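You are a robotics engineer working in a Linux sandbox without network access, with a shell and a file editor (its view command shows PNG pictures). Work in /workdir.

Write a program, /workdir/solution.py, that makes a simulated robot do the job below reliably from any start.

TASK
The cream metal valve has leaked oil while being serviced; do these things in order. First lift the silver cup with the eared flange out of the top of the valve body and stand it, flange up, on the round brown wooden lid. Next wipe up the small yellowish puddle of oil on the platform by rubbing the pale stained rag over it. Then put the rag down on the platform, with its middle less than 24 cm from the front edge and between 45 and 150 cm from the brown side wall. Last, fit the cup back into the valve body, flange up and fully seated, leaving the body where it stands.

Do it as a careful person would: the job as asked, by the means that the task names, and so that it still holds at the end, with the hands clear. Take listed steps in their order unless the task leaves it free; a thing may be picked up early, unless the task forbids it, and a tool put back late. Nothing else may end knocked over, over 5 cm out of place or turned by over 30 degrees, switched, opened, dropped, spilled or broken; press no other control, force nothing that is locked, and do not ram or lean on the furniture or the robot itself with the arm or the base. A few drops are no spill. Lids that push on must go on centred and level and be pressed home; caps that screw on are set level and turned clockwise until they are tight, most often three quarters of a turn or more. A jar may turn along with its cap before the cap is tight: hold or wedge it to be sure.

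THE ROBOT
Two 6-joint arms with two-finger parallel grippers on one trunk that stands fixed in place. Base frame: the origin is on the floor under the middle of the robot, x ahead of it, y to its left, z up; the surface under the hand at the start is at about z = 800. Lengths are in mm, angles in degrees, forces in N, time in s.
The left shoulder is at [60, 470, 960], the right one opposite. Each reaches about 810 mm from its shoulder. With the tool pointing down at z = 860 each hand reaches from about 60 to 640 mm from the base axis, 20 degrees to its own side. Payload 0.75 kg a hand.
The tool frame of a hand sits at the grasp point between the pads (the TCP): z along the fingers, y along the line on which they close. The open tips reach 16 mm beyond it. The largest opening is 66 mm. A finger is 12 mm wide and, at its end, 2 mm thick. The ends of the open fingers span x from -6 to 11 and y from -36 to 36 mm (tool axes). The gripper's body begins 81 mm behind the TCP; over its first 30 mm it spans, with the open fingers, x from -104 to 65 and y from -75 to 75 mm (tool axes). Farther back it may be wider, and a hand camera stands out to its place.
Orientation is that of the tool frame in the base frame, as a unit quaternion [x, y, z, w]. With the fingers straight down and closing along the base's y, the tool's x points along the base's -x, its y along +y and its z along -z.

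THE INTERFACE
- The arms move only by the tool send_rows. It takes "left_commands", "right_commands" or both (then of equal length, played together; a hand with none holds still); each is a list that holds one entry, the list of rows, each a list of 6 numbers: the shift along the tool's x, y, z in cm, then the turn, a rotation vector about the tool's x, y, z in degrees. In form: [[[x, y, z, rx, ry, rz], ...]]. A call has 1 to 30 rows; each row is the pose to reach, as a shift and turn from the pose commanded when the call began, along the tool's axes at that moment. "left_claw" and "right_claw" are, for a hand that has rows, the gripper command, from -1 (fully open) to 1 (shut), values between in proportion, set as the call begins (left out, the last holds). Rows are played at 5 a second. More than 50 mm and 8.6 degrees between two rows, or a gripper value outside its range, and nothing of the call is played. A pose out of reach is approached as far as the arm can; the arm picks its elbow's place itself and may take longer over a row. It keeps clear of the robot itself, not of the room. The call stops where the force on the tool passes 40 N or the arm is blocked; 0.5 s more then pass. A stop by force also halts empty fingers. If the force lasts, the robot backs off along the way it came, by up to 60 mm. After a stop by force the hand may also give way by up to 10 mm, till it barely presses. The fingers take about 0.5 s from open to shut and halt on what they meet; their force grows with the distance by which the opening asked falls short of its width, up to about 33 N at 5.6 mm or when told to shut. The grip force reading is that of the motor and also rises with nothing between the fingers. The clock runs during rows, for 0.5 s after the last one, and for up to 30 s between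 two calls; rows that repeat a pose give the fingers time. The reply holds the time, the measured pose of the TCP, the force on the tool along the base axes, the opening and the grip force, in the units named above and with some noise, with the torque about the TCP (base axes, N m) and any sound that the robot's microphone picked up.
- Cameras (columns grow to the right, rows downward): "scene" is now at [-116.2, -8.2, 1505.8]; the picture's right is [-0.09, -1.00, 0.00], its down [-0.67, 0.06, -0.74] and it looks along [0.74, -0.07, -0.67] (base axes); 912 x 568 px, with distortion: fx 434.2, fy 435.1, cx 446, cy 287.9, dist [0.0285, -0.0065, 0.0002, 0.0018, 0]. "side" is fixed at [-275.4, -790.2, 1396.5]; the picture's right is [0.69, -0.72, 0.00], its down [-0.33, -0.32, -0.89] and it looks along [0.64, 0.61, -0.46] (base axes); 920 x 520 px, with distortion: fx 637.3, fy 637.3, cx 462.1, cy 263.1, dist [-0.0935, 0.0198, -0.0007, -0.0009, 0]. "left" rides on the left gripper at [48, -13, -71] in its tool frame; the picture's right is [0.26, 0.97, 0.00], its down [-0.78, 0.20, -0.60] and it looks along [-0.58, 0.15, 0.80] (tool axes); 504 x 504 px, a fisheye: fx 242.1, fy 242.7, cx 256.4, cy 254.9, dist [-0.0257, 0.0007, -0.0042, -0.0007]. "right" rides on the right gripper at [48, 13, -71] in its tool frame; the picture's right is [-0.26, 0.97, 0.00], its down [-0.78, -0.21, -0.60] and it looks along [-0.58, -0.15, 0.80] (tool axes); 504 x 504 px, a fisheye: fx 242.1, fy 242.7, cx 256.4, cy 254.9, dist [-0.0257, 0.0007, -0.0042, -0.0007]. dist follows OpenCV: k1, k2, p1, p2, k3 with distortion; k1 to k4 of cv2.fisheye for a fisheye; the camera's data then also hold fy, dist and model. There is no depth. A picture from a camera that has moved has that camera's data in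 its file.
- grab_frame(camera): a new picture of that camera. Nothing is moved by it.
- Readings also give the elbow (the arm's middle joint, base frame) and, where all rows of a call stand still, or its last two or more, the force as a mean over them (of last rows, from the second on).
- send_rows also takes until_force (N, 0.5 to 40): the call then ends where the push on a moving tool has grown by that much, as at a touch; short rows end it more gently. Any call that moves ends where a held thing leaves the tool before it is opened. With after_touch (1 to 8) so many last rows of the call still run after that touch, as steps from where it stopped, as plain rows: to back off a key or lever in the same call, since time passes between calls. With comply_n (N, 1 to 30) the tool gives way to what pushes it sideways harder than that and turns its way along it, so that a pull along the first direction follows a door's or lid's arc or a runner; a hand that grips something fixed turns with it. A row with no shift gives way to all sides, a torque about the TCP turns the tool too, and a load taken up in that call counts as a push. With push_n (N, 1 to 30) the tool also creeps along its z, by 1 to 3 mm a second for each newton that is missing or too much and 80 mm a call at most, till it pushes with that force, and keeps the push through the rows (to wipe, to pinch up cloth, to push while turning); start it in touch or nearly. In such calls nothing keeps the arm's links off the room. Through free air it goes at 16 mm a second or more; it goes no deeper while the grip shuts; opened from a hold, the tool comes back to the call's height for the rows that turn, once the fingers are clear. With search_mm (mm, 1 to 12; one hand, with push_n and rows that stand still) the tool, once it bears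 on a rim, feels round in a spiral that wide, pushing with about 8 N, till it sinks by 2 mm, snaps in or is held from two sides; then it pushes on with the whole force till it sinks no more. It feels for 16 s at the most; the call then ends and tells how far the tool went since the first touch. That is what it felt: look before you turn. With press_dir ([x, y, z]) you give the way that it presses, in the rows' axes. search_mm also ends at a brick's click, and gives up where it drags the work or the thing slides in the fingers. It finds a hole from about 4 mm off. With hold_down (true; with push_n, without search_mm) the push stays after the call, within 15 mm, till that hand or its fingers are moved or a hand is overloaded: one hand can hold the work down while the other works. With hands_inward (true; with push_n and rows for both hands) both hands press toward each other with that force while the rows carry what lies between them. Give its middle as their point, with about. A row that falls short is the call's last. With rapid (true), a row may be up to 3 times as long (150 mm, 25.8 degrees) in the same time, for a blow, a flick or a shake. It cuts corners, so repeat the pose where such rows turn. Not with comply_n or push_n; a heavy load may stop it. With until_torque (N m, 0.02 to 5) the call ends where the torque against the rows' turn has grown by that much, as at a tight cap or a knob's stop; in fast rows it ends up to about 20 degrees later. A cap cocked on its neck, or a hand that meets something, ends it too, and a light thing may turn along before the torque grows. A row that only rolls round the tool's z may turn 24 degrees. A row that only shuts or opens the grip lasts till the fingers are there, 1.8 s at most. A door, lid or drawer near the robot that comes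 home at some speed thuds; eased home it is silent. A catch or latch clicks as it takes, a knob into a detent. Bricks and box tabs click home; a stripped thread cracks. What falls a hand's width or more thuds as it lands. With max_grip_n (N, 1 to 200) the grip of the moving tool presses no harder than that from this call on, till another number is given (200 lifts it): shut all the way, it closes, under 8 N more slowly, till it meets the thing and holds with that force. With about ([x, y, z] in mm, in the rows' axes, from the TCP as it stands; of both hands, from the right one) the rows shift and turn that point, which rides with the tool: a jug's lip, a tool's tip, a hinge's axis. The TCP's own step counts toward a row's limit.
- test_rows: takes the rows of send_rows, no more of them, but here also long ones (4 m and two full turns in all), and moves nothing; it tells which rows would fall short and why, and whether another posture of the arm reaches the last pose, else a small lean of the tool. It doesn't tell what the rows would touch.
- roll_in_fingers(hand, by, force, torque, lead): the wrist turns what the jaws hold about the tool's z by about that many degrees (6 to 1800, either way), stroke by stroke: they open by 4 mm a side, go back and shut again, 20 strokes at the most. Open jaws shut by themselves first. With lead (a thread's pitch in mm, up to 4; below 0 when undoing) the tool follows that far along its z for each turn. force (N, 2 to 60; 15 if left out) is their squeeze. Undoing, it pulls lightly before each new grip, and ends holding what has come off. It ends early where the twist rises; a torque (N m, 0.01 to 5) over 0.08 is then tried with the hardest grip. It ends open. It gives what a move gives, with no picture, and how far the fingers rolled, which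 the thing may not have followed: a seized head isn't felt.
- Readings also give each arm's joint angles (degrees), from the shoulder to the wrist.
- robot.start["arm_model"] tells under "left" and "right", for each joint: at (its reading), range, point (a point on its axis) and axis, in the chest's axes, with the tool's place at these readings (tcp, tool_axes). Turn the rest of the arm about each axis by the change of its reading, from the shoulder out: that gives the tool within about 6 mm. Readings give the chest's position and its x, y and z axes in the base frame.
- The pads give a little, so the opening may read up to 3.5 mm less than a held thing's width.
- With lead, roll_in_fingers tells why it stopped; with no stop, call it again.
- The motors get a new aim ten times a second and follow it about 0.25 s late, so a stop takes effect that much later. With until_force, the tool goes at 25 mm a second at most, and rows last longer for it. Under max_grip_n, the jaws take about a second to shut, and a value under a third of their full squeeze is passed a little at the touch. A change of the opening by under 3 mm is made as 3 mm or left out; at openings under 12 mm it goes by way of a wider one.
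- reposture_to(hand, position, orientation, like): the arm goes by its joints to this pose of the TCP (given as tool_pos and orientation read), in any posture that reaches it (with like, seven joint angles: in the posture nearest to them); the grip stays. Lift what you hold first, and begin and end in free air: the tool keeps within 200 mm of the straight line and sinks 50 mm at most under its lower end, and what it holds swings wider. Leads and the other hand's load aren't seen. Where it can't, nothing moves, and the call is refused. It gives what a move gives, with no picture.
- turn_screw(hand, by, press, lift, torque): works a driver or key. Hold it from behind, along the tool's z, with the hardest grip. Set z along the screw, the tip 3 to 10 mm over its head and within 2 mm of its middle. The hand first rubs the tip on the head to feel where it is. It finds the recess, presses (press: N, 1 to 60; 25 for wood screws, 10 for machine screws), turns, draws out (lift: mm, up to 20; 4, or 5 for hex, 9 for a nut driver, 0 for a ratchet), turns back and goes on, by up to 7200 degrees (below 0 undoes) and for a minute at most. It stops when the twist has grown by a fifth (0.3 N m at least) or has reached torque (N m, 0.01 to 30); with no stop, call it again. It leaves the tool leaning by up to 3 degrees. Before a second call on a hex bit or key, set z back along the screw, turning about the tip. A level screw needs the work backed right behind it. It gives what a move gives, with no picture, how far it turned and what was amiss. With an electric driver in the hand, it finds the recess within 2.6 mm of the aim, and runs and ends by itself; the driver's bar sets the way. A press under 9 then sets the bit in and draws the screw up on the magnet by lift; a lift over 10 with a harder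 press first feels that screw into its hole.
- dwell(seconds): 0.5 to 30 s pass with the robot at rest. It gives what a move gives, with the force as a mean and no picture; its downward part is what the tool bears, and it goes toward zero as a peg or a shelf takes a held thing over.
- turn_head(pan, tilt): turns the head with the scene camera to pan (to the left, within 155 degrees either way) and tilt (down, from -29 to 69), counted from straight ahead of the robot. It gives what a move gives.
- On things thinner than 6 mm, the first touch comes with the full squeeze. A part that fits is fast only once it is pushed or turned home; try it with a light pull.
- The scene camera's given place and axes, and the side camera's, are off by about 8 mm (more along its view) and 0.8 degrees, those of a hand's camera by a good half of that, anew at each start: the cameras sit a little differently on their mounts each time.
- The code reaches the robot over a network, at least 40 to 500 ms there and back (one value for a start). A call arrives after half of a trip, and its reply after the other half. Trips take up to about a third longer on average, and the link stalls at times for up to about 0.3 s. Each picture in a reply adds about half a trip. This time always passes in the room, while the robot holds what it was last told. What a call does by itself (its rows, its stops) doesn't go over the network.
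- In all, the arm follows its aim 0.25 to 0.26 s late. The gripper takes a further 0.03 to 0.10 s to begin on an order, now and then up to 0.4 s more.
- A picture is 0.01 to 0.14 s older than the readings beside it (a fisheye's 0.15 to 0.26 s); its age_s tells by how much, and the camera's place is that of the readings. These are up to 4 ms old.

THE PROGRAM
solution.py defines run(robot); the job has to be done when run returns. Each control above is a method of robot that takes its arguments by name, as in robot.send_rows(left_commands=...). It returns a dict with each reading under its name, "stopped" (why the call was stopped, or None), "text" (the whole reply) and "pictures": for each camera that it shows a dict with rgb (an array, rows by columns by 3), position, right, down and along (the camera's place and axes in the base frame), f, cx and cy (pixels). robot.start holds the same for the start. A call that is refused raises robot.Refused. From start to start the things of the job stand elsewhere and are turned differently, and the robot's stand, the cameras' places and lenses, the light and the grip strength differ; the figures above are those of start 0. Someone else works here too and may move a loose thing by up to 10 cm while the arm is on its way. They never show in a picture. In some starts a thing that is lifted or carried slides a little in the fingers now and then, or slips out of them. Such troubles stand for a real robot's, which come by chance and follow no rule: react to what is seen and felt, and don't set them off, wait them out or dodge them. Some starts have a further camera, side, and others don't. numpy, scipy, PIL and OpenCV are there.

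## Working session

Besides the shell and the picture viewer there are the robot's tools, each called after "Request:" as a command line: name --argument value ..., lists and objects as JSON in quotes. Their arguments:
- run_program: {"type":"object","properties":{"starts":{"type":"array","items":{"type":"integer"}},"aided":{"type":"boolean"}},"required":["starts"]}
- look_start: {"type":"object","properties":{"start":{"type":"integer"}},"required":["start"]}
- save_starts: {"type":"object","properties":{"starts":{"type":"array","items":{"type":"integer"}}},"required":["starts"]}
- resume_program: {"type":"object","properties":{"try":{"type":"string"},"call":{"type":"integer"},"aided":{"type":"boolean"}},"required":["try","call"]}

Start 0 reads:
time: 0.0
left_tool_pos: [274.2, 95.2, 1109.1]
left_orientation: [0.0, 1.0, 0.005, -0.004]
left_contact_force: [-0.4, -0.1, 0.1]
left_torque: [0.01, 0.04, 0.0]
left_opening: 66.0
left_finger_force: 0.0
left_joint angles: [60.2, 17.0, 0.0, 57.6, 0.1, 106.1, 60.1]
left_elbow: [131.9, 344.0, 1229.0]
right_tool_pos: [305.2, -180.4, 1119.9]
right_orientation: [0.0, 1.0, -0.003, -0.004]
right_contact_force: [0.4, 1.1, 0.7]
right_torque: [0.02, 0.01, -0.01]
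right_opening: 66.0
right_finger_force: 0.0
right_joint angles: [49.7, 5.7, 0.0, 71.4, 0.1, 103.5, 49.7]
right_elbow: [117.2, -401.9, 1253.0]
chest position: [-0.1, 0.1, 960.1]
chest axes: [[1.0, 0.0, 0.0], [0.0, 1.0, 0.0], [0.0, 0.0, 1.0]]
head pan, tilt: [-5.1, 42.3]
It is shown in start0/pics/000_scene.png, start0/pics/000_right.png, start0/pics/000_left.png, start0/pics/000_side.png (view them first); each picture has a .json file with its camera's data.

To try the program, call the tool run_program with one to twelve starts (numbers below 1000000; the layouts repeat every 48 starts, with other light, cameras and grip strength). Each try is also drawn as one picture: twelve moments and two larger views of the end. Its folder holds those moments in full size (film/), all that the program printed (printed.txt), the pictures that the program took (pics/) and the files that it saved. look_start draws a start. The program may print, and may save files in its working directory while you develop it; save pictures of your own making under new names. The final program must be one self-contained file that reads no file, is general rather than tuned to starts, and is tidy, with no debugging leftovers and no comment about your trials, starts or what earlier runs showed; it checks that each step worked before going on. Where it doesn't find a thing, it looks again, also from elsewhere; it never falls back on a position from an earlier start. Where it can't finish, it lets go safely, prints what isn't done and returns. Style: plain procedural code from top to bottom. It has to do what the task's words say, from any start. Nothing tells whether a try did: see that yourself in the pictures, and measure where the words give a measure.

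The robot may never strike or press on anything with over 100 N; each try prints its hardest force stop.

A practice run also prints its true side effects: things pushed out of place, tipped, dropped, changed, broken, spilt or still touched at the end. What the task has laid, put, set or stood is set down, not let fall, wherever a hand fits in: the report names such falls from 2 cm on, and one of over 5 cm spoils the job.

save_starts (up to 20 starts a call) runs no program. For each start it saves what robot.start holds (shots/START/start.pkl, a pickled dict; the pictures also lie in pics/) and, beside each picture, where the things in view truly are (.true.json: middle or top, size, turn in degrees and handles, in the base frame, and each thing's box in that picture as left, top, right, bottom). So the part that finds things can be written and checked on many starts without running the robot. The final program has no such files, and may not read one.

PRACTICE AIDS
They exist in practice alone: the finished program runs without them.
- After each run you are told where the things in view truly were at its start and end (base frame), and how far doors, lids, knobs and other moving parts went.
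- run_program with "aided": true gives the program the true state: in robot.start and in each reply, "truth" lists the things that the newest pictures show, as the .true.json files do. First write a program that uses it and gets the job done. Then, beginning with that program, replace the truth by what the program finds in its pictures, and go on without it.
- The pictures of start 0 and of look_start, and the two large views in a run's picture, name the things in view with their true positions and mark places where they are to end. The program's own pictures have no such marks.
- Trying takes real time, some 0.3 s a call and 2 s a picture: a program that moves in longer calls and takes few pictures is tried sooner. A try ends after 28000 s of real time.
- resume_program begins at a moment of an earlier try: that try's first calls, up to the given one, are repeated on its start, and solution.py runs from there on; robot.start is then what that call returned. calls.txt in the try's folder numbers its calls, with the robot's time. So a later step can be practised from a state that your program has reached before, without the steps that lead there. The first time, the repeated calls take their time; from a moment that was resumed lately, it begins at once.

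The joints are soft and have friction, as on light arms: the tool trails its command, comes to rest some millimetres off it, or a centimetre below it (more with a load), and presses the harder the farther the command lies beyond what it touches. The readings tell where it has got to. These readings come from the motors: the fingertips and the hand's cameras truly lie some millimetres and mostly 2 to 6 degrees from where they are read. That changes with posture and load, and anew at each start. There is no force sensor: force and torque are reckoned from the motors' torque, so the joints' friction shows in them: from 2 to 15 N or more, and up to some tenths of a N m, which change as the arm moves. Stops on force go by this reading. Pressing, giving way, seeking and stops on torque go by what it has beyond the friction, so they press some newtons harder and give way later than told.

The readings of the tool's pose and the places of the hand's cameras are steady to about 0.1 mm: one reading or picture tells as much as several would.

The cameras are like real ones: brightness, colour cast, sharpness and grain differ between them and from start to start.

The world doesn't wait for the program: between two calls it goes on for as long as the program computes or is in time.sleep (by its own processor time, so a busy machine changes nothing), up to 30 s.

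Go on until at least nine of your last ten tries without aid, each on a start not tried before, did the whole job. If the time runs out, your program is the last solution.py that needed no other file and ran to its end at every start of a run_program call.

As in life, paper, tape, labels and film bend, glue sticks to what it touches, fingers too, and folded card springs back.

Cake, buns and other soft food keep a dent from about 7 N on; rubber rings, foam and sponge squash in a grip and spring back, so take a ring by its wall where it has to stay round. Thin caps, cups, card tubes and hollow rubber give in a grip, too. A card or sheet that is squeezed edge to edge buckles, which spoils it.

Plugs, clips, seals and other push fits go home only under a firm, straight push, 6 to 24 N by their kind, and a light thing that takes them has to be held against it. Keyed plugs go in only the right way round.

```bash
cd /workdir; ls -laR . | head -60; cat start0/pics/*.json; nproc; free -g; python3 -c "import cv2,scipy,numpy;print(cv2.__version__,scipy.__version__,numpy.__version__)"
```

```text
.:
total 16
drwxr-xr-x  4 agent agent 4096 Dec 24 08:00 .
drwxr-xr-x 22 root  root  4096 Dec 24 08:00 ..
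drwxr-xr-x  2 agent agent 4096 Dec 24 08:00 pics
drwxr-xr-x  3 agent agent 4096 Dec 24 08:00 start0

./pics:
total 8
drwxr-xr-x 2 agent agent 4096 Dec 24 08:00 .
drwxr-xr-x 4 agent agent 4096 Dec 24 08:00 ..

./start0:
total 12
drwxr-xr-x 3 agent agent 4096 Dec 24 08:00 .
drwxr-xr-x 4 agent agent 4096 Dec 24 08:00 ..
drwxr-xr-x 2 agent agent 4096 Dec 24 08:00 pics

./start0/pics:
total 2024
drwxr-xr-x 2 agent agent   4096 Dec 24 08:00 .
drwxr-xr-x 3 agent agent   4096 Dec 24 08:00 ..
-rw-r--r-- 1 agent agent    273 Jan  1  1970 000_left.json
-rw-r--r-- 1 agent agent 320297 Jan  1  1970 000_left.png
-rw-r--r-- 1 agent agent    277 Jan  1  1970 000_right.json
-rw-r--r-- 1 agent agent 302503 Jan  1  1970 000_right.png
-rw-r--r-- 1 agent agent    274 Jan  1  1970 000_scene.json
-rw-r--r-- 1 agent agent 722653 Jan  1  1970 000_scene.png
-rw-r--r-- 1 agent agent    277 Jan  1  1970 000_side.json
-rw-r--r-- 1 agent agent 693776 Jan  1  1970 000_side.png
{"position": [226.6, 82.7, 1180.3], "right": [-0.2553, 0.9667, 0.0117], "down": [0.7793, 0.1986, 0.5945], "along": [0.5723, 0.1609, -0.8041], "f": 242.1, "cx": 256.4, "cy": 254.9, "fy": 242.7, "dist": [-0.0257, 0.0007, -0.0042, -0.0007], "model": "fisheye", "age_s": 0.236}{"position": [257.0, -166.3, 1191.2], "right": [0.2556, 0.9668, -0.0077], "down": [0.7791, -0.2013, 0.5936], "along": [0.5724, -0.1577, -0.8047], "f": 242.1, "cx": 256.4, "cy": 254.9, "fy": 242.7, "dist": [-0.0257, 0.0007, -0.0042, -0.0007], "model": "fisheye", "age_s": 0.178}{"position": [-116.2, -8.2, 1505.8], "right": [-0.0895, -0.996, 0.0], "down": [-0.6709, 0.0603, -0.7391], "along": [0.7361, -0.0661, -0.6736], "f": 434.2, "cx": 446.0, "cy": 287.9, "fy": 435.1, "dist": [0.0285, -0.0065, 0.0002, 0.0018, 0], "model": "radial", "age_s": 0.018}{"position": [-275.4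, -790.2, 1396.5], "right": [0.6909, -0.723, 0.0], "down": [-0.3313, -0.3166, -0.8888], "along": [0.6426, 0.6141, -0.4583], "f": 637.3, "cx": 462.1, "cy": 263.1, "fy": 637.3, "dist": [-0.0935, 0.0198, -0.0007, -0.0009, 0], "model": "radial", "age_s": 0.081}2
               total        used        free      shared  buff/cache   available
Mem:               3           0           3           0           0           3
Swap:              0           0           0
4.12.0 1.16.1 2.3.5
```

View /workdir/start0/pics/000_scene.png

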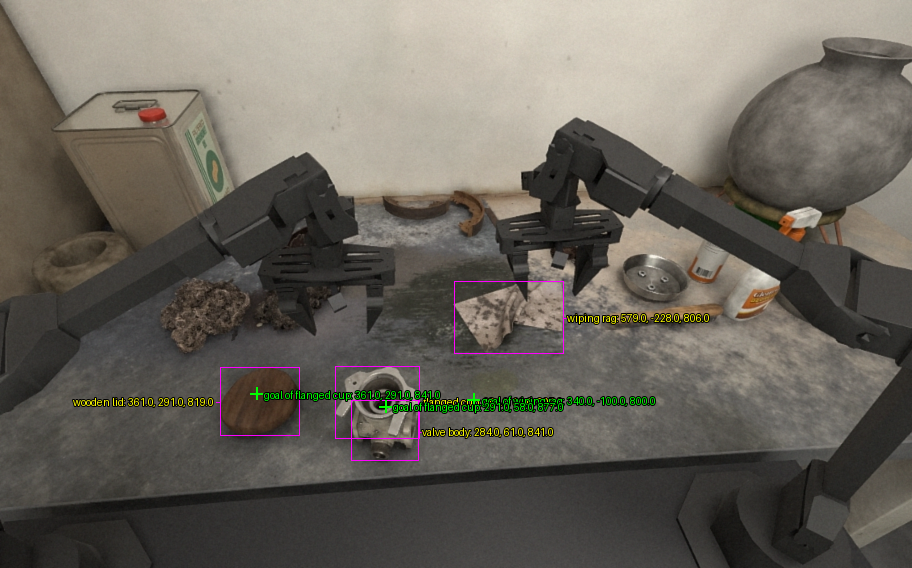

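View /workdir/start0/pics/000_right.png

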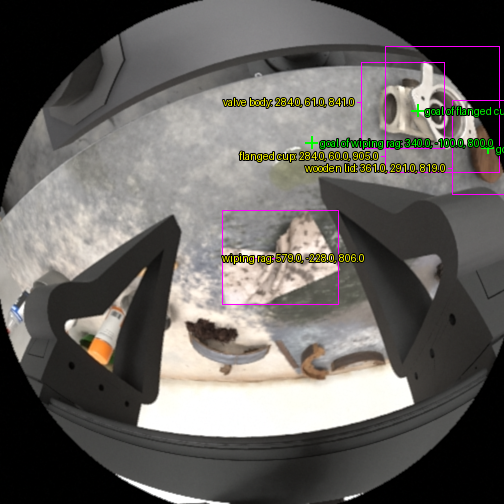

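View /workdir/start0/pics/000_left.png

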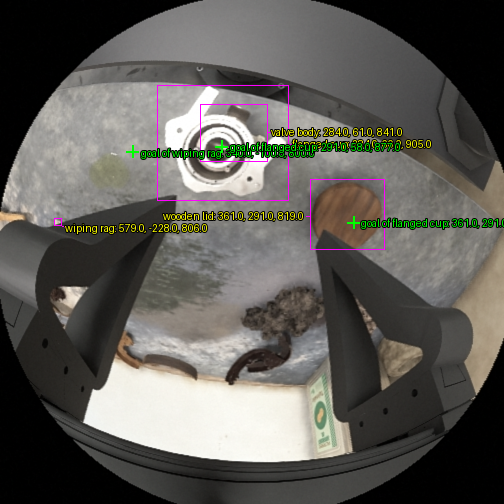

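View /workdir/start0/pics/000_side.png

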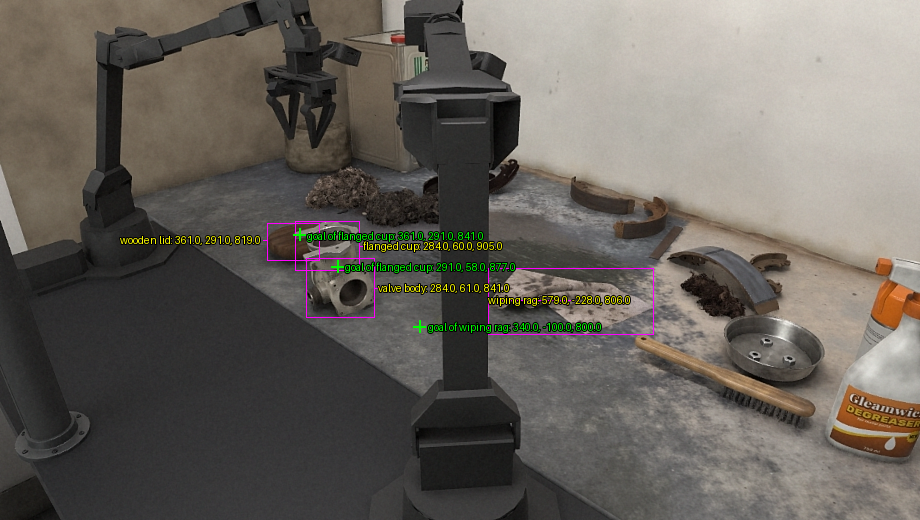

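Request:
save_starts --starts '[0,1,2,3,4,5,6,7,8,9,10,11,12,13,14,15,16,17,18,19]'

```text
shots/0: start.pkl, pics/000_scene.true.json, pics/000_right.true.json, pics/000_left.true.json, pics/000_side.true.json
shots/1: start.pkl, pics/000_scene.true.json, pics/000_right.true.json, pics/000_left.true.json, pics/000_side.true.json
shots/2: start.pkl, pics/000_scene.true.json, pics/000_right.true.json, pics/000_left.true.json, pics/000_side.true.json
shots/3: start.pkl, pics/000_scene.true.json, pics/000_right.true.json, pics/000_left.true.json, pics/000_side.true.json
shots/4: start.pkl, pics/000_scene.true.json, pics/000_right.true.json, pics/000_left.true.json, pics/000_side.true.json
shots/5: start.pkl, pics/000_scene.true.json, pics/000_right.true.json, pics/000_left.true.json, pics/000_side.true.json
shots/6: start.pkl, pics/000_scene.true.json, pics/000_right.true.json, pics/000_left.true.json, pics/000_side.true.json
shots/7: start.pkl, pics/000_scene.true.json, pics/000_right.true.json, pics/000_left.true.json, pics/000_side.true.json
shots/8: start.pkl, pics/000_scene.true.json, pics/000_right.true.json, pics/000_left.true.json, pics/000_side.true.json
shots/9: start.pkl, pics/000_scene.true.json, pics/000_right.true.json, pics/000_left.true.json, pics/000_side.true.json
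shots/10: start.pkl, pics/000_scene.true.json, pics/000_right.true.json, pics/000_left.true.json, pics/000_side.true.json
shots/11: start.pkl, pics/000_scene.true.json, pics/000_right.true.json, pics/000_left.true.json, pics/000_side.true.json
shots/12: start.pkl, pics/000_scene.true.json, pics/000_right.true.json, pics/000_left.true.json, pics/000_side.true.json
shots/13: start.pkl, pics/000_scene.true.json, pics/000_right.true.json, pics/000_left.true.json, pics/000_side.true.json
shots/14: start.pkl, pics/000_scene.true.json, pics/000_right.true.json, pics/000_left.true.json, pics/000_side.true.json
shots/15: start.pkl, pics/000_scene.true.json, pics/000_right.true.json, pics/000_left.true.json, pics/000_side.true.json
shots/16: start.pkl, pics/000_scene.true.json, pics/000_right.true.json, pics/000_left.true.json, pics/000_side.true.json
shots/17: start.pkl, pics/000_scene.true.json, pics/000_right.true.json, pics/000_left.true.json, pics/000_side.true.json
shots/18: start.pkl, pics/000_scene.true.json, pics/000_right.true.json, pics/000_left.true.json, pics/000_side.true.json
shots/19: start.pkl, pics/000_scene.true.json, pics/000_right.true.json, pics/000_left.true.json, pics/000_side.true.json
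```

```bash
cd /workdir; ls -la shots/0 shots/0/pics; for f in shots/0/pics/*.true.json; do echo $f; cat $f; echo; done; python3 -c "
import pickle
d=pickle.load(open('shots/0/start.pkl','rb'))
for k,v in d.items():
    if k!='pictures': print(k,':',v)
for k,v in d['pictures'].items(): print(k,{a:(b if a!='rgb' else b.shape) for a,b in v.items()})
"
```

```text
shots/0:
total 4428
drwxr-xr-x  3 agent agent    4096 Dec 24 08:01 .
drwxr-xr-x 22 agent agent    4096 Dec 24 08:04 ..
drwxr-xr-x  2 agent agent    4096 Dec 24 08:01 pics
-rw-r--r--  1 agent agent 4518884 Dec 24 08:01 start.pkl

shots/0/pics:
total 2092
drwxr-xr-x 2 agent agent   4096 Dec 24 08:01 .
drwxr-xr-x 3 agent agent   4096 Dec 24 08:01 ..
-rw-r--r-- 1 agent agent    273 Jan  1  1970 000_left.json
-rw-r--r-- 1 agent agent 320537 Jan  1  1970 000_left.png
-rw-r--r-- 1 agent agent   1077 Jan  1  1970 000_left.true.json
-rw-r--r-- 1 agent agent    277 Jan  1  1970 000_right.json
-rw-r--r-- 1 agent agent 302468 Jan  1  1970 000_right.png
-rw-r--r-- 1 agent agent   1078 Jan  1  1970 000_right.true.json
-rw-r--r-- 1 agent agent    274 Jan  1  1970 000_scene.json
-rw-r--r-- 1 agent agent 755268 Jan  1  1970 000_scene.png
-rw-r--r-- 1 agent agent   1080 Jan  1  1970 000_scene.true.json
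-rw-r--r-- 1 agent agent    277 Jan  1  1970 000_side.json
-rw-r--r-- 1 agent agent 716021 Jan  1  1970 000_side.png
-rw-r--r-- 1 agent agent   1080 Jan  1  1970 000_side.true.json
shots/0/pics/000_left.true.json
{"time_s": 0.0, "things": [{"name": "flanged cup", "centre": [284.0, 60.0, 905.0], "size": [128.0, 104.0, 56.0], "yaw": -114.0, "tilt": 7, "foot_top_z": [869.0, 940.0], "box": [157, 85, 288, 200]}, {"name": "wooden lid", "centre": [361.0, 291.0, 819.0], "size": [130.0, 130.0, 38.0], "yaw": 85.0, "tilt": 0, "foot_top_z": [800.0, 838.0], "box": [310, 179, 384, 249]}, {"name": "wiping rag", "centre": [579.0, -228.0, 806.0], "corners": [[663.0, -364.0, 801.0], [610.0, -90.0, 801.0], [458.0, -143.0, 801.0], [508.0, -322.0, 801.0]], "top_z": 827.0, "own_corners": [[458.0, -143.0, 801.0], [508.0, -322.0, 801.0], [663.0, -364.0, 801.0], [610.0, -90.0, 801.0]], "lies_open": 0.78, "box": [54, 218, 61, 225]}, {"name": "platform front strip", "top": [340.0, -100.0, 800.0], "size": [1100.0, 220.0], "yaw": -90.0}, {"name": "valve body seat", "top": [291.0, 58.0, 877.0], "size": [46.0, 46.0], "yaw": -102.0}, {"name": "valve body", "centre": [284.0, 61.0, 841.0], "size": [96.0, 102.0, 86.0], "yaw": -102.0, "tilt": 7, "foot_top_z": [792.0, 890.0], "box": [200, 104, 267, 161]}]}
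shots/0/pics/000_right.true.json
{"time_s": 0.0, "things": [{"name": "flanged cup", "centre": [284.0, 60.0, 905.0], "size": [128.0, 104.0, 56.0], "yaw": -114.0, "tilt": 7, "foot_top_z": [869.0, 940.0], "box": [385, 46, 499, 172]}, {"name": "wooden lid", "centre": [361.0, 291.0, 819.0], "size": [130.0, 130.0, 38.0], "yaw": 85.0, "tilt": 0, "foot_top_z": [800.0, 838.0], "box": [452, 100, 514, 194]}, {"name": "wiping rag", "centre": [579.0, -228.0, 806.0], "corners": [[663.0, -364.0, 801.0], [610.0, -90.0, 801.0], [458.0, -143.0, 801.0], [508.0, -322.0, 801.0]], "top_z": 827.0, "own_corners": [[458.0, -143.0, 801.0], [508.0, -322.0, 801.0], [663.0, -364.0, 801.0], [610.0, -90.0, 801.0]], "lies_open": 0.78, "box": [222, 210, 338, 304]}, {"name": "platform front strip", "top": [340.0, -100.0, 800.0], "size": [1100.0, 220.0], "yaw": -90.0}, {"name": "valve body seat", "top": [291.0, 58.0, 877.0], "size": [46.0, 46.0], "yaw": -102.0}, {"name": "valve body", "centre": [284.0, 61.0, 841.0], "size": [96.0, 102.0, 86.0], "yaw": -102.0, "tilt": 7, "foot_top_z": [792.0, 890.0], "box": [361, 62, 444, 148]}]}
shots/0/pics/000_scene.true.json
{"time_s": 0.0, "things": [{"name": "flanged cup", "centre": [284.0, 60.0, 905.0], "size": [128.0, 104.0, 56.0], "yaw": -114.0, "tilt": 7, "foot_top_z": [869.0, 940.0], "box": [335, 366, 419, 438]}, {"name": "wooden lid", "centre": [361.0, 291.0, 819.0], "size": [130.0, 130.0, 38.0], "yaw": 85.0, "tilt": 0, "foot_top_z": [800.0, 838.0], "box": [220, 367, 299, 435]}, {"name": "wiping rag", "centre": [579.0, -228.0, 806.0], "corners": [[663.0, -364.0, 801.0], [610.0, -90.0, 801.0], [458.0, -143.0, 801.0], [508.0, -322.0, 801.0]], "top_z": 827.0, "own_corners": [[458.0, -143.0, 801.0], [508.0, -322.0, 801.0], [663.0, -364.0, 801.0], [610.0, -90.0, 801.0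]], "lies_open": 0.78, "box": [454, 281, 563, 353]}, {"name": "platform front strip", "top": [340.0, -100.0, 800.0], "size": [1100.0, 220.0], "yaw": -90.0}, {"name": "valve body seat", "top": [291.0, 58.0, 877.0], "size": [46.0, 46.0], "yaw": -102.0}, {"name": "valve body", "centre": [284.0, 61.0, 841.0], "size": [96.0, 102.0, 86.0], "yaw": -102.0, "tilt": 7, "foot_top_z": [792.0, 890.0], "box": [351, 400, 418, 460]}]}
shots/0/pics/000_side.true.json
{"time_s": 0.0, "things": [{"name": "flanged cup", "centre": [284.0, 60.0, 905.0], "size": [128.0, 104.0, 56.0], "yaw": -114.0, "tilt": 7, "foot_top_z": [869.0, 940.0], "box": [295, 221, 359, 270]}, {"name": "wooden lid", "centre": [361.0, 291.0, 819.0], "size": [130.0, 130.0, 38.0], "yaw": 85.0, "tilt": 0, "foot_top_z": [800.0, 838.0], "box": [267, 223, 319, 260]}, {"name": "wiping rag", "centre": [579.0, -228.0, 806.0], "corners": [[663.0, -364.0, 801.0], [610.0, -90.0, 801.0], [458.0, -143.0, 801.0], [508.0, -322.0, 801.0]], "top_z": 827.0, "own_corners": [[458.0, -143.0, 801.0], [508.0, -322.0, 801.0], [663.0, -364.0, 801.0], [610.0, -90.0, 801.0]], "lies_open": 0.78, "box": [488, 268, 653, 334]}, {"name": "platform front strip", "top": [340.0, -100.0, 800.0], "size": [1100.0, 220.0], "yaw": -90.0}, {"name": "valve body seat", "top": [291.0, 58.0, 877.0], "size": [46.0, 46.0], "yaw": -102.0}, {"name": "valve body", "centre": [284.0, 61.0, 841.0], "size": [96.0, 102.0, 86.0], "yaw": -102.0, "tilt": 7, "foot_top_z": [792.0, 890.0], "box": [306, 258, 374, 317]}]}
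stopped : None
text : time: 0.0
left_tool_pos: [274.2, 95.2, 1109.1]
left_orientation: [0.0, 1.0, 0.005, -0.004]
left_contact_force: [-0.4, -0.1, 0.1]
left_torque: [0.01, 0.04, 0.0]
left_opening: 66.0
left_finger_force: 0.0
left_joint angles: [60.2, 17.0, 0.0, 57.6, 0.1, 106.1, 60.1]
left_elbow: [131.9, 344.0, 1229.0]
right_tool_pos: [305.2, -180.4, 1119.9]
right_orientation: [0.0, 1.0, -0.003, -0.004]
right_contact_force: [0.4, 1.1, 0.7]
right_torque: [0.02, 0.01, -0.01]
right_opening: 66.0
right_finger_force: 0.0
right_joint angles: [49.7, 5.7, 0.0, 71.4, 0.1, 103.5, 49.7]
right_elbow: [117.2, -401.9, 1253.0]
chest position: [-0.1, 0.1, 960.1]
chest axes: [[1.0, 0.0, 0.0], [0.0, 1.0, 0.0], [0.0, 0.0, 1.0]]
head pan, tilt: [-5.1, 42.3]
time : 0.0
left_tool_pos : [274.2, 95.2, 1109.1]
left_orientation : [0.0, 1.0, 0.005, -0.004]
left_contact_force : [-0.4, -0.1, 0.1]
left_torque : [0.01, 0.04, 0.0]
left_opening : 66.0
left_finger_force : 0.0
left_joint angles : [60.2, 17.0, 0.0, 57.6, 0.1, 106.1, 60.1]
left_elbow : [131.9, 344.0, 1229.0]
right_tool_pos : [305.2, -180.4, 1119.9]
right_orientation : [0.0, 1.0, -0.003, -0.004]
right_contact_force : [0.4, 1.1, 0.7]
right_torque : [0.02, 0.01, -0.01]
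right_opening : 66.0
right_finger_force : 0.0
right_joint angles : [49.7, 5.7, 0.0, 71.4, 0.1, 103.5, 49.7]
right_elbow : [117.2, -401.9, 1253.0]
chest position : [-0.1, 0.1, 960.1]
chest axes : [[1.0, 0.0, 0.0], [0.0, 1.0, 0.0], [0.0, 0.0, 1.0]]
head pan, tilt : [-5.1, 42.3]
arm_model : {'left': {'at': [60.21, 17.03, 0.0, 57.62, 0.07, 106.07, 60.14], 'range': [[-175.0, 175.0], [-104.0, 70.0], [0.0, 0.0], [2.0, 178.0], [-175.0, 175.0], [-105.0, 126.0], [-175.0, 175.0]], 'point': [[60.0, 470.0, -48.1], [60.0, 470.0, 0.0], [60.0, 470.0, 0.0], [131.9, 344.3, 269.4], [227.8, 176.9, 322.3], [275.7, 93.2, 348.8], [274.9, 94.3, 244.1]], 'axis': [[0.0, 0.0, -1.0], [0.8679, 0.4968, 0.0], [0.0, 0.0, 0.0], [0.8679, 0.4968, 0.0], [-0.4791, 0.8369, -0.2647], [0.868, 0.4965, -0.0011], [0.0073, -0.0104, 0.9999]], 'slides': [False, False, False, False, False, False, False], 'tcp': [274.3, 95.3, 149.1], 'tool_axes': [[-1.0, 0.0008, 0.0065], [0.0009, 0.9999, 0.0104], [-0.0065, 0.0104, -0.9999]]}, 'right': {'at': [49.74, 5.68, 0.0, 71.42, 0.06, 103.48, 49.68], 'range': [[-175.0, 175.0], [-104.0, 70.0], [0.0, 0.0], [2.0, 178.0], [-175.0, 175.0], [-105.0, 126.0], [-175.0, 175.0]], 'point': [[60.0, -470.0, -48.0], [60.0, -470.0, 0.0], [60.0, -470.0, 0.0], [117.5, -402.1, 292.6], [243.5, -253.4, 337.3], [306.5, -179.0, 359.6], [305.7, -179.7, 254.9]], 'axis': [[0.0, 0.0, 1.0], [-0.7631, 0.6463, 0.0], [0.0, 0.0, 0.0], [-0.7631, 0.6463, 0.0], [0.63, 0.7438, 0.2233], [-0.7632, 0.6462, 0.001], [-0.0072, -0.007, -0.9999]], 'slides': [False, False, False, False, False, False, False], 'tcp': [305.1, -180.4, 159.9], 'tool_axes': [[-1.0, -0.0004, 0.0064], [-0.0004, 1.0, -0.007], [-0.0064, -0.007, -1.0]]}}
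scene {'position': array([-116.2,   -8.2, 1505.8]), 'right': array([-0.0895, -0.996 ,  0.    ]), 'down': array([-0.6709,  0.0603, -0.7391]), 'along': array([ 0.7361, -0.0661, -0.6736]), 'f': 434.2, 'cx': 446.0, 'cy': 287.9, 'fy': 435.1, 'dist': array([ 0.0285, -0.0065,  0.0002,  0.0018,  0.    ]), 'model': 'radial', 'age_s': 0.018, 'rgb': (568, 912, 3)}
right {'position': array([ 257. , -166.3, 1191.2]), 'right': array([ 0.2556,  0.9668, -0.0077]), 'down': array([ 0.7791, -0.2013,  0.5936]), 'along': array([ 0.5724, -0.1577, -0.8047]), 'f': 242.1, 'cx': 256.4, 'cy': 254.9, 'fy': 242.7, 'dist': array([-0.0257,  0.0007, -0.0042, -0.0007]), 'model': 'fisheye', 'age_s': 0.178, 'rgb': (504, 504, 3)}
left {'position': array([ 226.6,   82.7, 1180.3]), 'right': array([-0.2553,  0.9667,  0.0117]), 'down': array([0.7793, 0.1986, 0.5945]), 'along': array([ 0.5723,  0.1609, -0.8041]), 'f': 242.1, 'cx': 256.4, 'cy': 254.9, 'fy': 242.7, 'dist': array([-0.0257,  0.0007, -0.0042, -0.0007]), 'model': 'fisheye', 'age_s': 0.236, 'rgb': (504, 504, 3)}
side {'position': array([-275.4, -790.2, 1396.5]), 'right': array([ 0.6909, -0.723 ,  0.    ]), 'down': array([-0.3313, -0.3166, -0.8888]), 'along': array([ 0.6426,  0.6141, -0.4583]), 'f': 637.3, 'cx': 462.1, 'cy': 263.1, 'fy': 637.3, 'dist': array([-0.0935,  0.0198, -0.0007, -0.0009,  0.    ]), 'model': 'radial', 'age_s': 0.081, 'rgb': (520, 920, 3)}
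```

Request:
save_starts --starts '[20,21,22,23,24,25,26,27,28,29,30,31,32,33,34,35]'

```text
shots/20: start.pkl, pics/000_scene.true.json, pics/000_right.true.json, pics/000_left.true.json, pics/000_side.true.json
shots/21: start.pkl, pics/000_scene.true.json, pics/000_right.true.json, pics/000_left.true.json, pics/000_side.true.json
shots/22: start.pkl, pics/000_scene.true.json, pics/000_right.true.json, pics/000_left.true.json, pics/000_side.true.json
shots/23: start.pkl, pics/000_scene.true.json, pics/000_right.true.json, pics/000_left.true.json, pics/000_side.true.json
shots/24: start.pkl, pics/000_scene.true.json, pics/000_right.true.json, pics/000_left.true.json, pics/000_side.true.json
shots/25: start.pkl, pics/000_scene.true.json, pics/000_right.true.json, pics/000_left.true.json, pics/000_side.true.json
shots/26: start.pkl, pics/000_scene.true.json, pics/000_right.true.json, pics/000_left.true.json, pics/000_side.true.json
shots/27: start.pkl, pics/000_scene.true.json, pics/000_right.true.json, pics/000_left.true.json, pics/000_side.true.json
shots/28: start.pkl, pics/000_scene.true.json, pics/000_right.true.json, pics/000_left.true.json, pics/000_side.true.json
shots/29: start.pkl, pics/000_scene.true.json, pics/000_right.true.json, pics/000_left.true.json, pics/000_side.true.json
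shots/30: start.pkl, pics/000_scene.true.json, pics/000_right.true.json, pics/000_left.true.json, pics/000_side.true.json
shots/31: start.pkl, pics/000_scene.true.json, pics/000_right.true.json, pics/000_left.true.json, pics/000_side.true.json
shots/32: start.pkl, pics/000_scene.true.json, pics/000_right.true.json, pics/000_left.true.json, pics/000_side.true.json
shots/33: start.pkl, pics/000_scene.true.json, pics/000_right.true.json, pics/000_left.true.json, pics/000_side.true.json
shots/34: start.pkl, pics/000_scene.true.json, pics/000_right.true.json, pics/000_left.true.json, pics/000_side.true.json
shots/35: start.pkl, pics/000_scene.true.json, pics/000_right.true.json, pics/000_left.true.json, pics/000_side.true.json
```

```bash
cd /workdir; cat > summ.py <<'E'
import pickle,json,glob,os
for s in sorted(int(x) for x in os.listdir('shots')):
    d=pickle.load(open(f'shots/{s}/start.pkl','rb'))
    T={}
    for f in glob.glob(f'shots/{s}/pics/*.true.json'):
        for t in json.load(open(f))['things']: T[t['name']]=t
    g=lambda n,k: T.get(n,{}).get(k)
    print(s,list(d['pictures'].keys())[3:], 'cup',g('flanged cup','centre'),g('flanged cup','size'),g('flanged cup','yaw'),g('flanged cup','tilt'),'body',g('valve body','centre'),g('valve body','yaw'),g('valve body','tilt'),'seat',g('valve body seat','top'),'lid',g('wooden lid','centre'),g('wooden lid','size'),'rag',g('wiping rag','centre'),g('wiping rag','top_z'),'strip',g('platform front strip','top'),g('platform front strip','yaw'), d['head pan, tilt'])
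E
python3 summ.py
```

```text
0 ['side'] cup [284.0, 60.0, 905.0] [128.0, 104.0, 56.0] -114.0 7 body [284.0, 61.0, 841.0] -102.0 7 seat [291.0, 58.0, 877.0] lid [361.0, 291.0, 819.0] [130.0, 130.0, 38.0] rag [579.0, -228.0, 806.0] 827.0 strip [340.0, -100.0, 800.0] -90.0 [-5.1, 42.3]
1 ['side'] cup [397.0, 42.0, 905.0] [128.0, 104.0, 56.0] 40.0 7 body [396.0, 41.0, 841.0] 52.0 7 seat [391.0, 47.0, 877.0] lid [434.0, 235.0, 819.0] [130.0, 130.0, 38.0] rag [579.0, -278.0, 806.0] 827.0 strip [340.0, -150.0, 800.0] -90.0 [9.2, 52.5]
2 ['side'] cup [316.0, 144.0, 905.0] [128.0, 104.0, 56.0] -104.0 7 body [316.0, 144.0, 841.0] -92.0 7 seat [324.0, 143.0, 877.0] lid [373.0, 322.0, 819.0] [130.0, 130.0, 38.0] rag [579.0, -278.0, 806.0] 827.0 strip [340.0, -150.0, 800.0] -90.0 [-8.9, 54.1]
3 ['side'] cup [389.0, -17.0, 905.0] [128.0, 104.0, 56.0] 1.0 7 body [389.0, -17.0, 841.0] 13.0 7 seat [388.0, -9.0, 877.0] lid [459.0, 219.0, 819.0] [130.0, 130.0, 38.0] rag [579.0, -278.0, 806.0] 827.0 strip [340.0, -150.0, 800.0] -90.0 [-3.8, 47.7]
4 ['side'] cup [376.0, 45.0, 905.0] [128.0, 104.0, 56.0] 133.0 7 body [376.0, 45.0, 841.0] 145.0 7 seat [371.0, 39.0, 877.0] lid [306.0, 256.0, 819.0] [130.0, 130.0, 38.0] rag [579.0, -278.0, 806.0] 827.0 strip [340.0, -150.0, 800.0] -90.0 [0.8, 53.2]
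5 ['side'] cup [439.0, 132.0, 905.0] [128.0, 104.0, 56.0] 26.0 7 body [438.0, 131.0, 841.0] 38.0 7 seat [434.0, 138.0, 877.0] lid [279.0, 137.0, 819.0] [130.0, 130.0, 38.0] rag [579.0, -228.0, 806.0] 827.0 strip [340.0, -100.0, 800.0] -90.0 [-13.8, 43.8]
6 ['side'] cup [399.0, -34.0, 905.0] [128.0, 104.0, 56.0] 161.0 7 body [399.0, -35.0, 841.0] 173.0 7 seat [397.0, -42.0, 877.0] lid [282.0, 118.0, 819.0] [130.0, 130.0, 38.0] rag [579.0, -278.0, 806.0] 827.0 strip [340.0, -150.0, 800.0] -90.0 [-5.9, 55.7]
7 ['side'] cup [366.0, 108.0, 905.0] [128.0, 104.0, 56.0] -167.0 7 body [366.0, 108.0, 841.0] -155.0 7 seat [369.0, 101.0, 877.0] lid [334.0, 279.0, 819.0] [130.0, 130.0, 38.0] rag [579.0, -278.0, 806.0] 827.0 strip [340.0, -150.0, 800.0] -90.0 [-6.0, 47.2]
8 ['side'] cup [422.0, -137.0, 905.0] [128.0, 104.0, 56.0] -96.0 7 body [422.0, -137.0, 841.0] -84.0 7 seat [430.0, -137.0, 877.0] lid [402.0, 240.0, 819.0] [130.0, 130.0, 38.0] rag [579.0, -328.0, 806.0] 827.0 strip [340.0, -200.0, 800.0] -90.0 [1.9, 44.2]
9 ['side'] cup [407.0, -29.0, 905.0] [128.0, 104.0, 56.0] 142.0 7 body [408.0, -30.0, 841.0] 154.0 7 seat [403.0, -36.0, 877.0] lid [407.0, 229.0, 819.0] [130.0, 130.0, 38.0] rag [579.0, -328.0, 806.0] 827.0 strip [340.0, -200.0, 800.0] -90.0 [-3.7, 44.8]
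10 ['side'] cup [380.0, 23.0, 905.0] [128.0, 104.0, 56.0] 15.0 7 body [380.0, 23.0, 841.0] 26.0 7 seat [377.0, 30.0, 877.0] lid [362.0, 359.0, 819.0] [130.0, 130.0, 38.0] rag [579.0, -178.0, 806.0] 827.0 strip [340.0, -50.0, 800.0] -90.0 [-2.4, 51.6]
11 ['side'] cup [323.0, -22.0, 905.0] [128.0, 104.0, 56.0] 122.0 7 body [323.0, -23.0, 841.0] 134.0 7 seat [317.0, -27.0, 877.0] lid [350.0, 205.0, 819.0] [130.0, 130.0, 38.0] rag [579.0, -328.0, 806.0] 827.0 strip [340.0, -200.0, 800.0] -90.0 [5.8, 51.0]
12 ['side'] cup [450.0, -1.0, 905.0] [128.0, 104.0, 56.0] 153.0 7 body [451.0, -1.0, 841.0] 165.0 7 seat [448.0, -9.0, 877.0] lid [318.0, 394.0, 819.0] [130.0, 130.0, 38.0] rag [579.0, -228.0, 806.0] 827.0 strip [340.0, -100.0, 800.0] -90.0 [-7.0, 50.4]
13 ['side'] cup [470.0, 1.0, 905.0] [128.0, 104.0, 56.0] 87.0 7 body [470.0, 1.0, 841.0] 99.0 7 seat [462.0, 0.0, 877.0] lid [436.0, 227.0, 819.0] [130.0, 130.0, 38.0] rag [579.0, -278.0, 806.0] 827.0 strip [340.0, -150.0, 800.0] -90.0 [-1.0, 45.0]
14 ['side'] cup [466.0, 45.0, 905.0] [128.0, 104.0, 56.0] 76.0 7 body [466.0, 44.0, 841.0] 88.0 7 seat [458.0, 46.0, 877.0] lid [308.0, 215.0, 819.0] [130.0, 130.0, 38.0] rag [579.0, -328.0, 806.0] 827.0 strip [340.0, -200.0, 800.0] -90.0 [-10.4, 51.9]
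15 ['side'] cup [413.0, 108.0, 905.0] [128.0, 104.0, 56.0] -18.0 7 body [412.0, 109.0, 841.0] -6.0 7 seat [414.0, 116.0, 877.0] lid [291.0, 291.0, 819.0] [130.0, 130.0, 38.0] rag [579.0, -328.0, 806.0] 827.0 strip [340.0, -200.0, 800.0] -90.0 [2.4, 45.3]
16 ['side'] cup [317.0, 88.0, 905.0] [128.0, 104.0, 56.0] 128.0 7 body [317.0, 88.0, 841.0] 140.0 7 seat [311.0, 82.0, 877.0] lid [315.0, 324.0, 819.0] [130.0, 130.0, 38.0] rag [579.0, -278.0, 806.0] 827.0 strip [340.0, -150.0, 800.0] -90.0 [-1.1, 44.6]
17 ['side'] cup [474.0, -31.0, 905.0] [128.0, 104.0, 56.0] 88.0 7 body [474.0, -31.0, 841.0] 100.0 7 seat [466.0, -31.0, 877.0] lid [328.0, 342.0, 819.0] [130.0, 130.0, 38.0] rag [579.0, -278.0, 806.0] 827.0 strip [340.0, -150.0, 800.0] -90.0 [2.9, 39.7]
18 ['side'] cup [433.0, 126.0, 905.0] [128.0, 104.0, 56.0] 143.0 7 body [433.0, 125.0, 841.0] 155.0 7 seat [429.0, 119.0, 877.0] lid [270.0, 275.0, 819.0] [130.0, 130.0, 38.0] rag [579.0, -178.0, 806.0] 827.0 strip [340.0, -50.0, 800.0] -90.0 [0.4, 53.2]
19 ['side'] cup [444.0, -61.0, 905.0] [128.0, 104.0, 56.0] 33.0 7 body [444.0, -61.0, 841.0] 45.0 7 seat [439.0, -55.0, 877.0] lid [295.0, 269.0, 819.0] [130.0, 130.0, 38.0] rag [579.0, -328.0, 806.0] 827.0 strip [340.0, -200.0, 800.0] -90.0 [-4.4, 45.0]
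20 ['side'] cup [380.0, 109.0, 905.0] [128.0, 104.0, 56.0] -144.0 7 body [381.0, 110.0, 841.0] -132.0 7 seat [386.0, 104.0, 877.0] lid [308.0, 327.0, 819.0] [130.0, 130.0, 38.0] rag [579.0, -178.0, 806.0] 827.0 strip [340.0, -50.0, 800.0] -90.0 [-5.6, 44.2]
21 ['side'] cup [387.0, 15.0, 905.0] [128.0, 104.0, 56.0] 39.0 7 body [387.0, 15.0, 841.0] 51.0 7 seat [382.0, 21.0, 877.0] lid [362.0, 222.0, 819.0] [130.0, 130.0, 38.0] rag [579.0, -278.0, 806.0] 827.0 strip [340.0, -150.0, 800.0] -90.0 [13.2, 44.8]
22 ['side'] cup [397.0, 15.0, 905.0] [128.0, 104.0, 56.0] -96.0 7 body [397.0, 15.0, 841.0] -85.0 7 seat [405.0, 15.0, 877.0] lid [413.0, 205.0, 819.0] [130.0, 130.0, 38.0] rag [579.0, -278.0, 806.0] 827.0 strip [340.0, -150.0, 800.0] -90.0 [-3.6, 53.5]
23 ['side'] cup [455.0, -18.0, 905.0] [128.0, 104.0, 56.0] 60.0 7 body [454.0, -18.0, 841.0] 72.0 7 seat [447.0, -15.0, 877.0] lid [279.0, 268.0, 819.0] [130.0, 130.0, 38.0] rag [579.0, -228.0, 806.0] 827.0 strip [340.0, -100.0, 800.0] -90.0 [-9.9, 49.7]
24 ['side'] cup [379.0, 9.0, 905.0] [128.0, 104.0, 56.0] 72.0 7 body [378.0, 8.0, 841.0] 84.0 7 seat [371.0, 10.0, 877.0] lid [454.0, 185.0, 819.0] [130.0, 130.0, 38.0] rag [579.0, -328.0, 806.0] 827.0 strip [340.0, -200.0, 800.0] -90.0 [-9.5, 53.8]
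25 ['side'] cup [321.0, 36.0, 905.0] [128.0, 104.0, 56.0] 4.0 7 body [321.0, 36.0, 841.0] 16.0 7 seat [320.0, 44.0, 877.0] lid [399.0, 226.0, 819.0] [130.0, 130.0, 38.0] rag [579.0, -228.0, 806.0] 827.0 strip [340.0, -100.0, 800.0] -90.0 [-1.0, 51.2]
26 ['side'] cup [384.0, 83.0, 905.0] [128.0, 104.0, 56.0] 6.0 7 body [384.0, 83.0, 841.0] 18.0 7 seat [382.0, 91.0, 877.0] lid [286.0, 288.0, 819.0] [130.0, 130.0, 38.0] rag [579.0, -278.0, 806.0] 827.0 strip [340.0, -150.0, 800.0] -90.0 [-6.9, 46.3]
27 ['side'] cup [416.0, -63.0, 905.0] [128.0, 104.0, 56.0] 131.0 7 body [416.0, -64.0, 841.0] 143.0 7 seat [411.0, -69.0, 877.0] lid [406.0, 270.0, 819.0] [130.0, 130.0, 38.0] rag [579.0, -328.0, 806.0] 827.0 strip [340.0, -200.0, 800.0] -90.0 [-7.1, 50.8]
28 ['side'] cup [418.0, -35.0, 905.0] [128.0, 104.0, 56.0] 91.0 7 body [418.0, -35.0, 841.0] 103.0 7 seat [411.0, -36.0, 877.0] lid [348.0, 279.0, 819.0] [130.0, 130.0, 38.0] rag [579.0, -278.0, 806.0] 827.0 strip [340.0, -150.0, 800.0] -90.0 [15.7, 40.4]
29 ['side'] cup [431.0, 84.0, 905.0] [128.0, 104.0, 56.0] 151.0 7 body [431.0, 83.0, 841.0] 163.0 7 seat [428.0, 76.0, 877.0] lid [296.0, 272.0, 819.0] [130.0, 130.0, 38.0] rag [579.0, -228.0, 806.0] 827.0 strip [340.0, -100.0, 800.0] -90.0 [-12.6, 44.2]
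30 ['side'] cup [346.0, -90.0, 905.0] [128.0, 104.0, 56.0] -32.0 7 body [346.0, -89.0, 841.0] -20.0 7 seat [350.0, -82.0, 877.0] lid [279.0, 247.0, 819.0] [130.0, 130.0, 38.0] rag [579.0, -328.0, 806.0] 827.0 strip [340.0, -200.0, 800.0] -90.0 [-7.1, 46.1]
31 ['side'] cup [316.0, 78.0, 905.0] [128.0, 104.0, 56.0] 0.0 7 body [316.0, 79.0, 841.0] 12.0 7 seat [315.0, 86.0, 877.0] lid [308.0, 274.0, 819.0] [130.0, 130.0, 38.0] rag [579.0, -228.0, 806.0] 827.0 strip [340.0, -100.0, 800.0] -90.0 [-10.0, 45.1]
32 ['side'] cup [444.0, 41.0, 905.0] [128.0, 104.0, 56.0] -159.0 7 body [444.0, 41.0, 841.0] -147.0 7 seat [448.0, 34.0, 877.0] lid [354.0, 224.0, 819.0] [130.0, 130.0, 38.0] rag [579.0, -278.0, 806.0] 827.0 strip [340.0, -150.0, 800.0] -90.0 [11.4, 45.9]
33 ['side'] cup [420.0, 53.0, 905.0] [128.0, 104.0, 56.0] 111.0 7 body [420.0, 53.0, 841.0] 122.0 7 seat [413.0, 49.0, 877.0] lid [262.0, 206.0, 819.0] [130.0, 130.0, 38.0] rag [579.0, -278.0, 806.0] 827.0 strip [340.0, -150.0, 800.0] -90.0 [-1.2, 47.1]
34 ['side'] cup [353.0, 17.0, 905.0] [128.0, 104.0, 56.0] 163.0 7 body [354.0, 16.0, 841.0] 175.0 7 seat [352.0, 9.0, 877.0] lid [367.0, 242.0, 819.0] [130.0, 130.0, 38.0] rag [579.0, -328.0, 806.0] 827.0 strip [340.0, -200.0, 800.0] -90.0 [2.7, 47.8]
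35 ['side'] cup [411.0, -60.0, 905.0] [128.0, 104.0, 56.0] 77.0 7 body [411.0, -60.0, 841.0] 89.0 7 seat [403.0, -59.0, 877.0] lid [290.0, 291.0, 819.0] [130.0, 130.0, 38.0] rag [579.0, -328.0, 806.0] 827.0 strip [340.0, -200.0, 800.0] -90.0 [-3.0, 48.1]
```

```bash
cd /workdir; mkdir -p dev; cat > dev/mont.py <<'E'
import cv2,numpy as np,sys
def mont(ims,cols,out):
    h=max(i.shape[0] for i in ims);w=max(i.shape[1] for i in ims)
    rows=(len(ims)+cols-1)//cols
    M=np.zeros((rows*h,cols*w,3),np.uint8)
    for k,i in enumerate(ims):
        if i.ndim==2: i=cv2.cvtColor(i,cv2.COLOR_GRAY2BGR)
        M[k//cols*h:k//cols*h+i.shape[0],k%cols*w:k%cols*w+i.shape[1]]=i
    cv2.imwrite(out,M)
E
cd dev; python3 -c "
from mont import *
mont([cv2.imread(f'../shots/{s}/pics/000_scene.png') for s in [1,3,5,8]],2,'m.png')
mont([cv2.imread(f'../shots/{s}/pics/000_left.png') for s in [0,1,2,3,4,5,6,7,8,9,10,11]],4,'m2.png')
"
```

```text
(no output)
```

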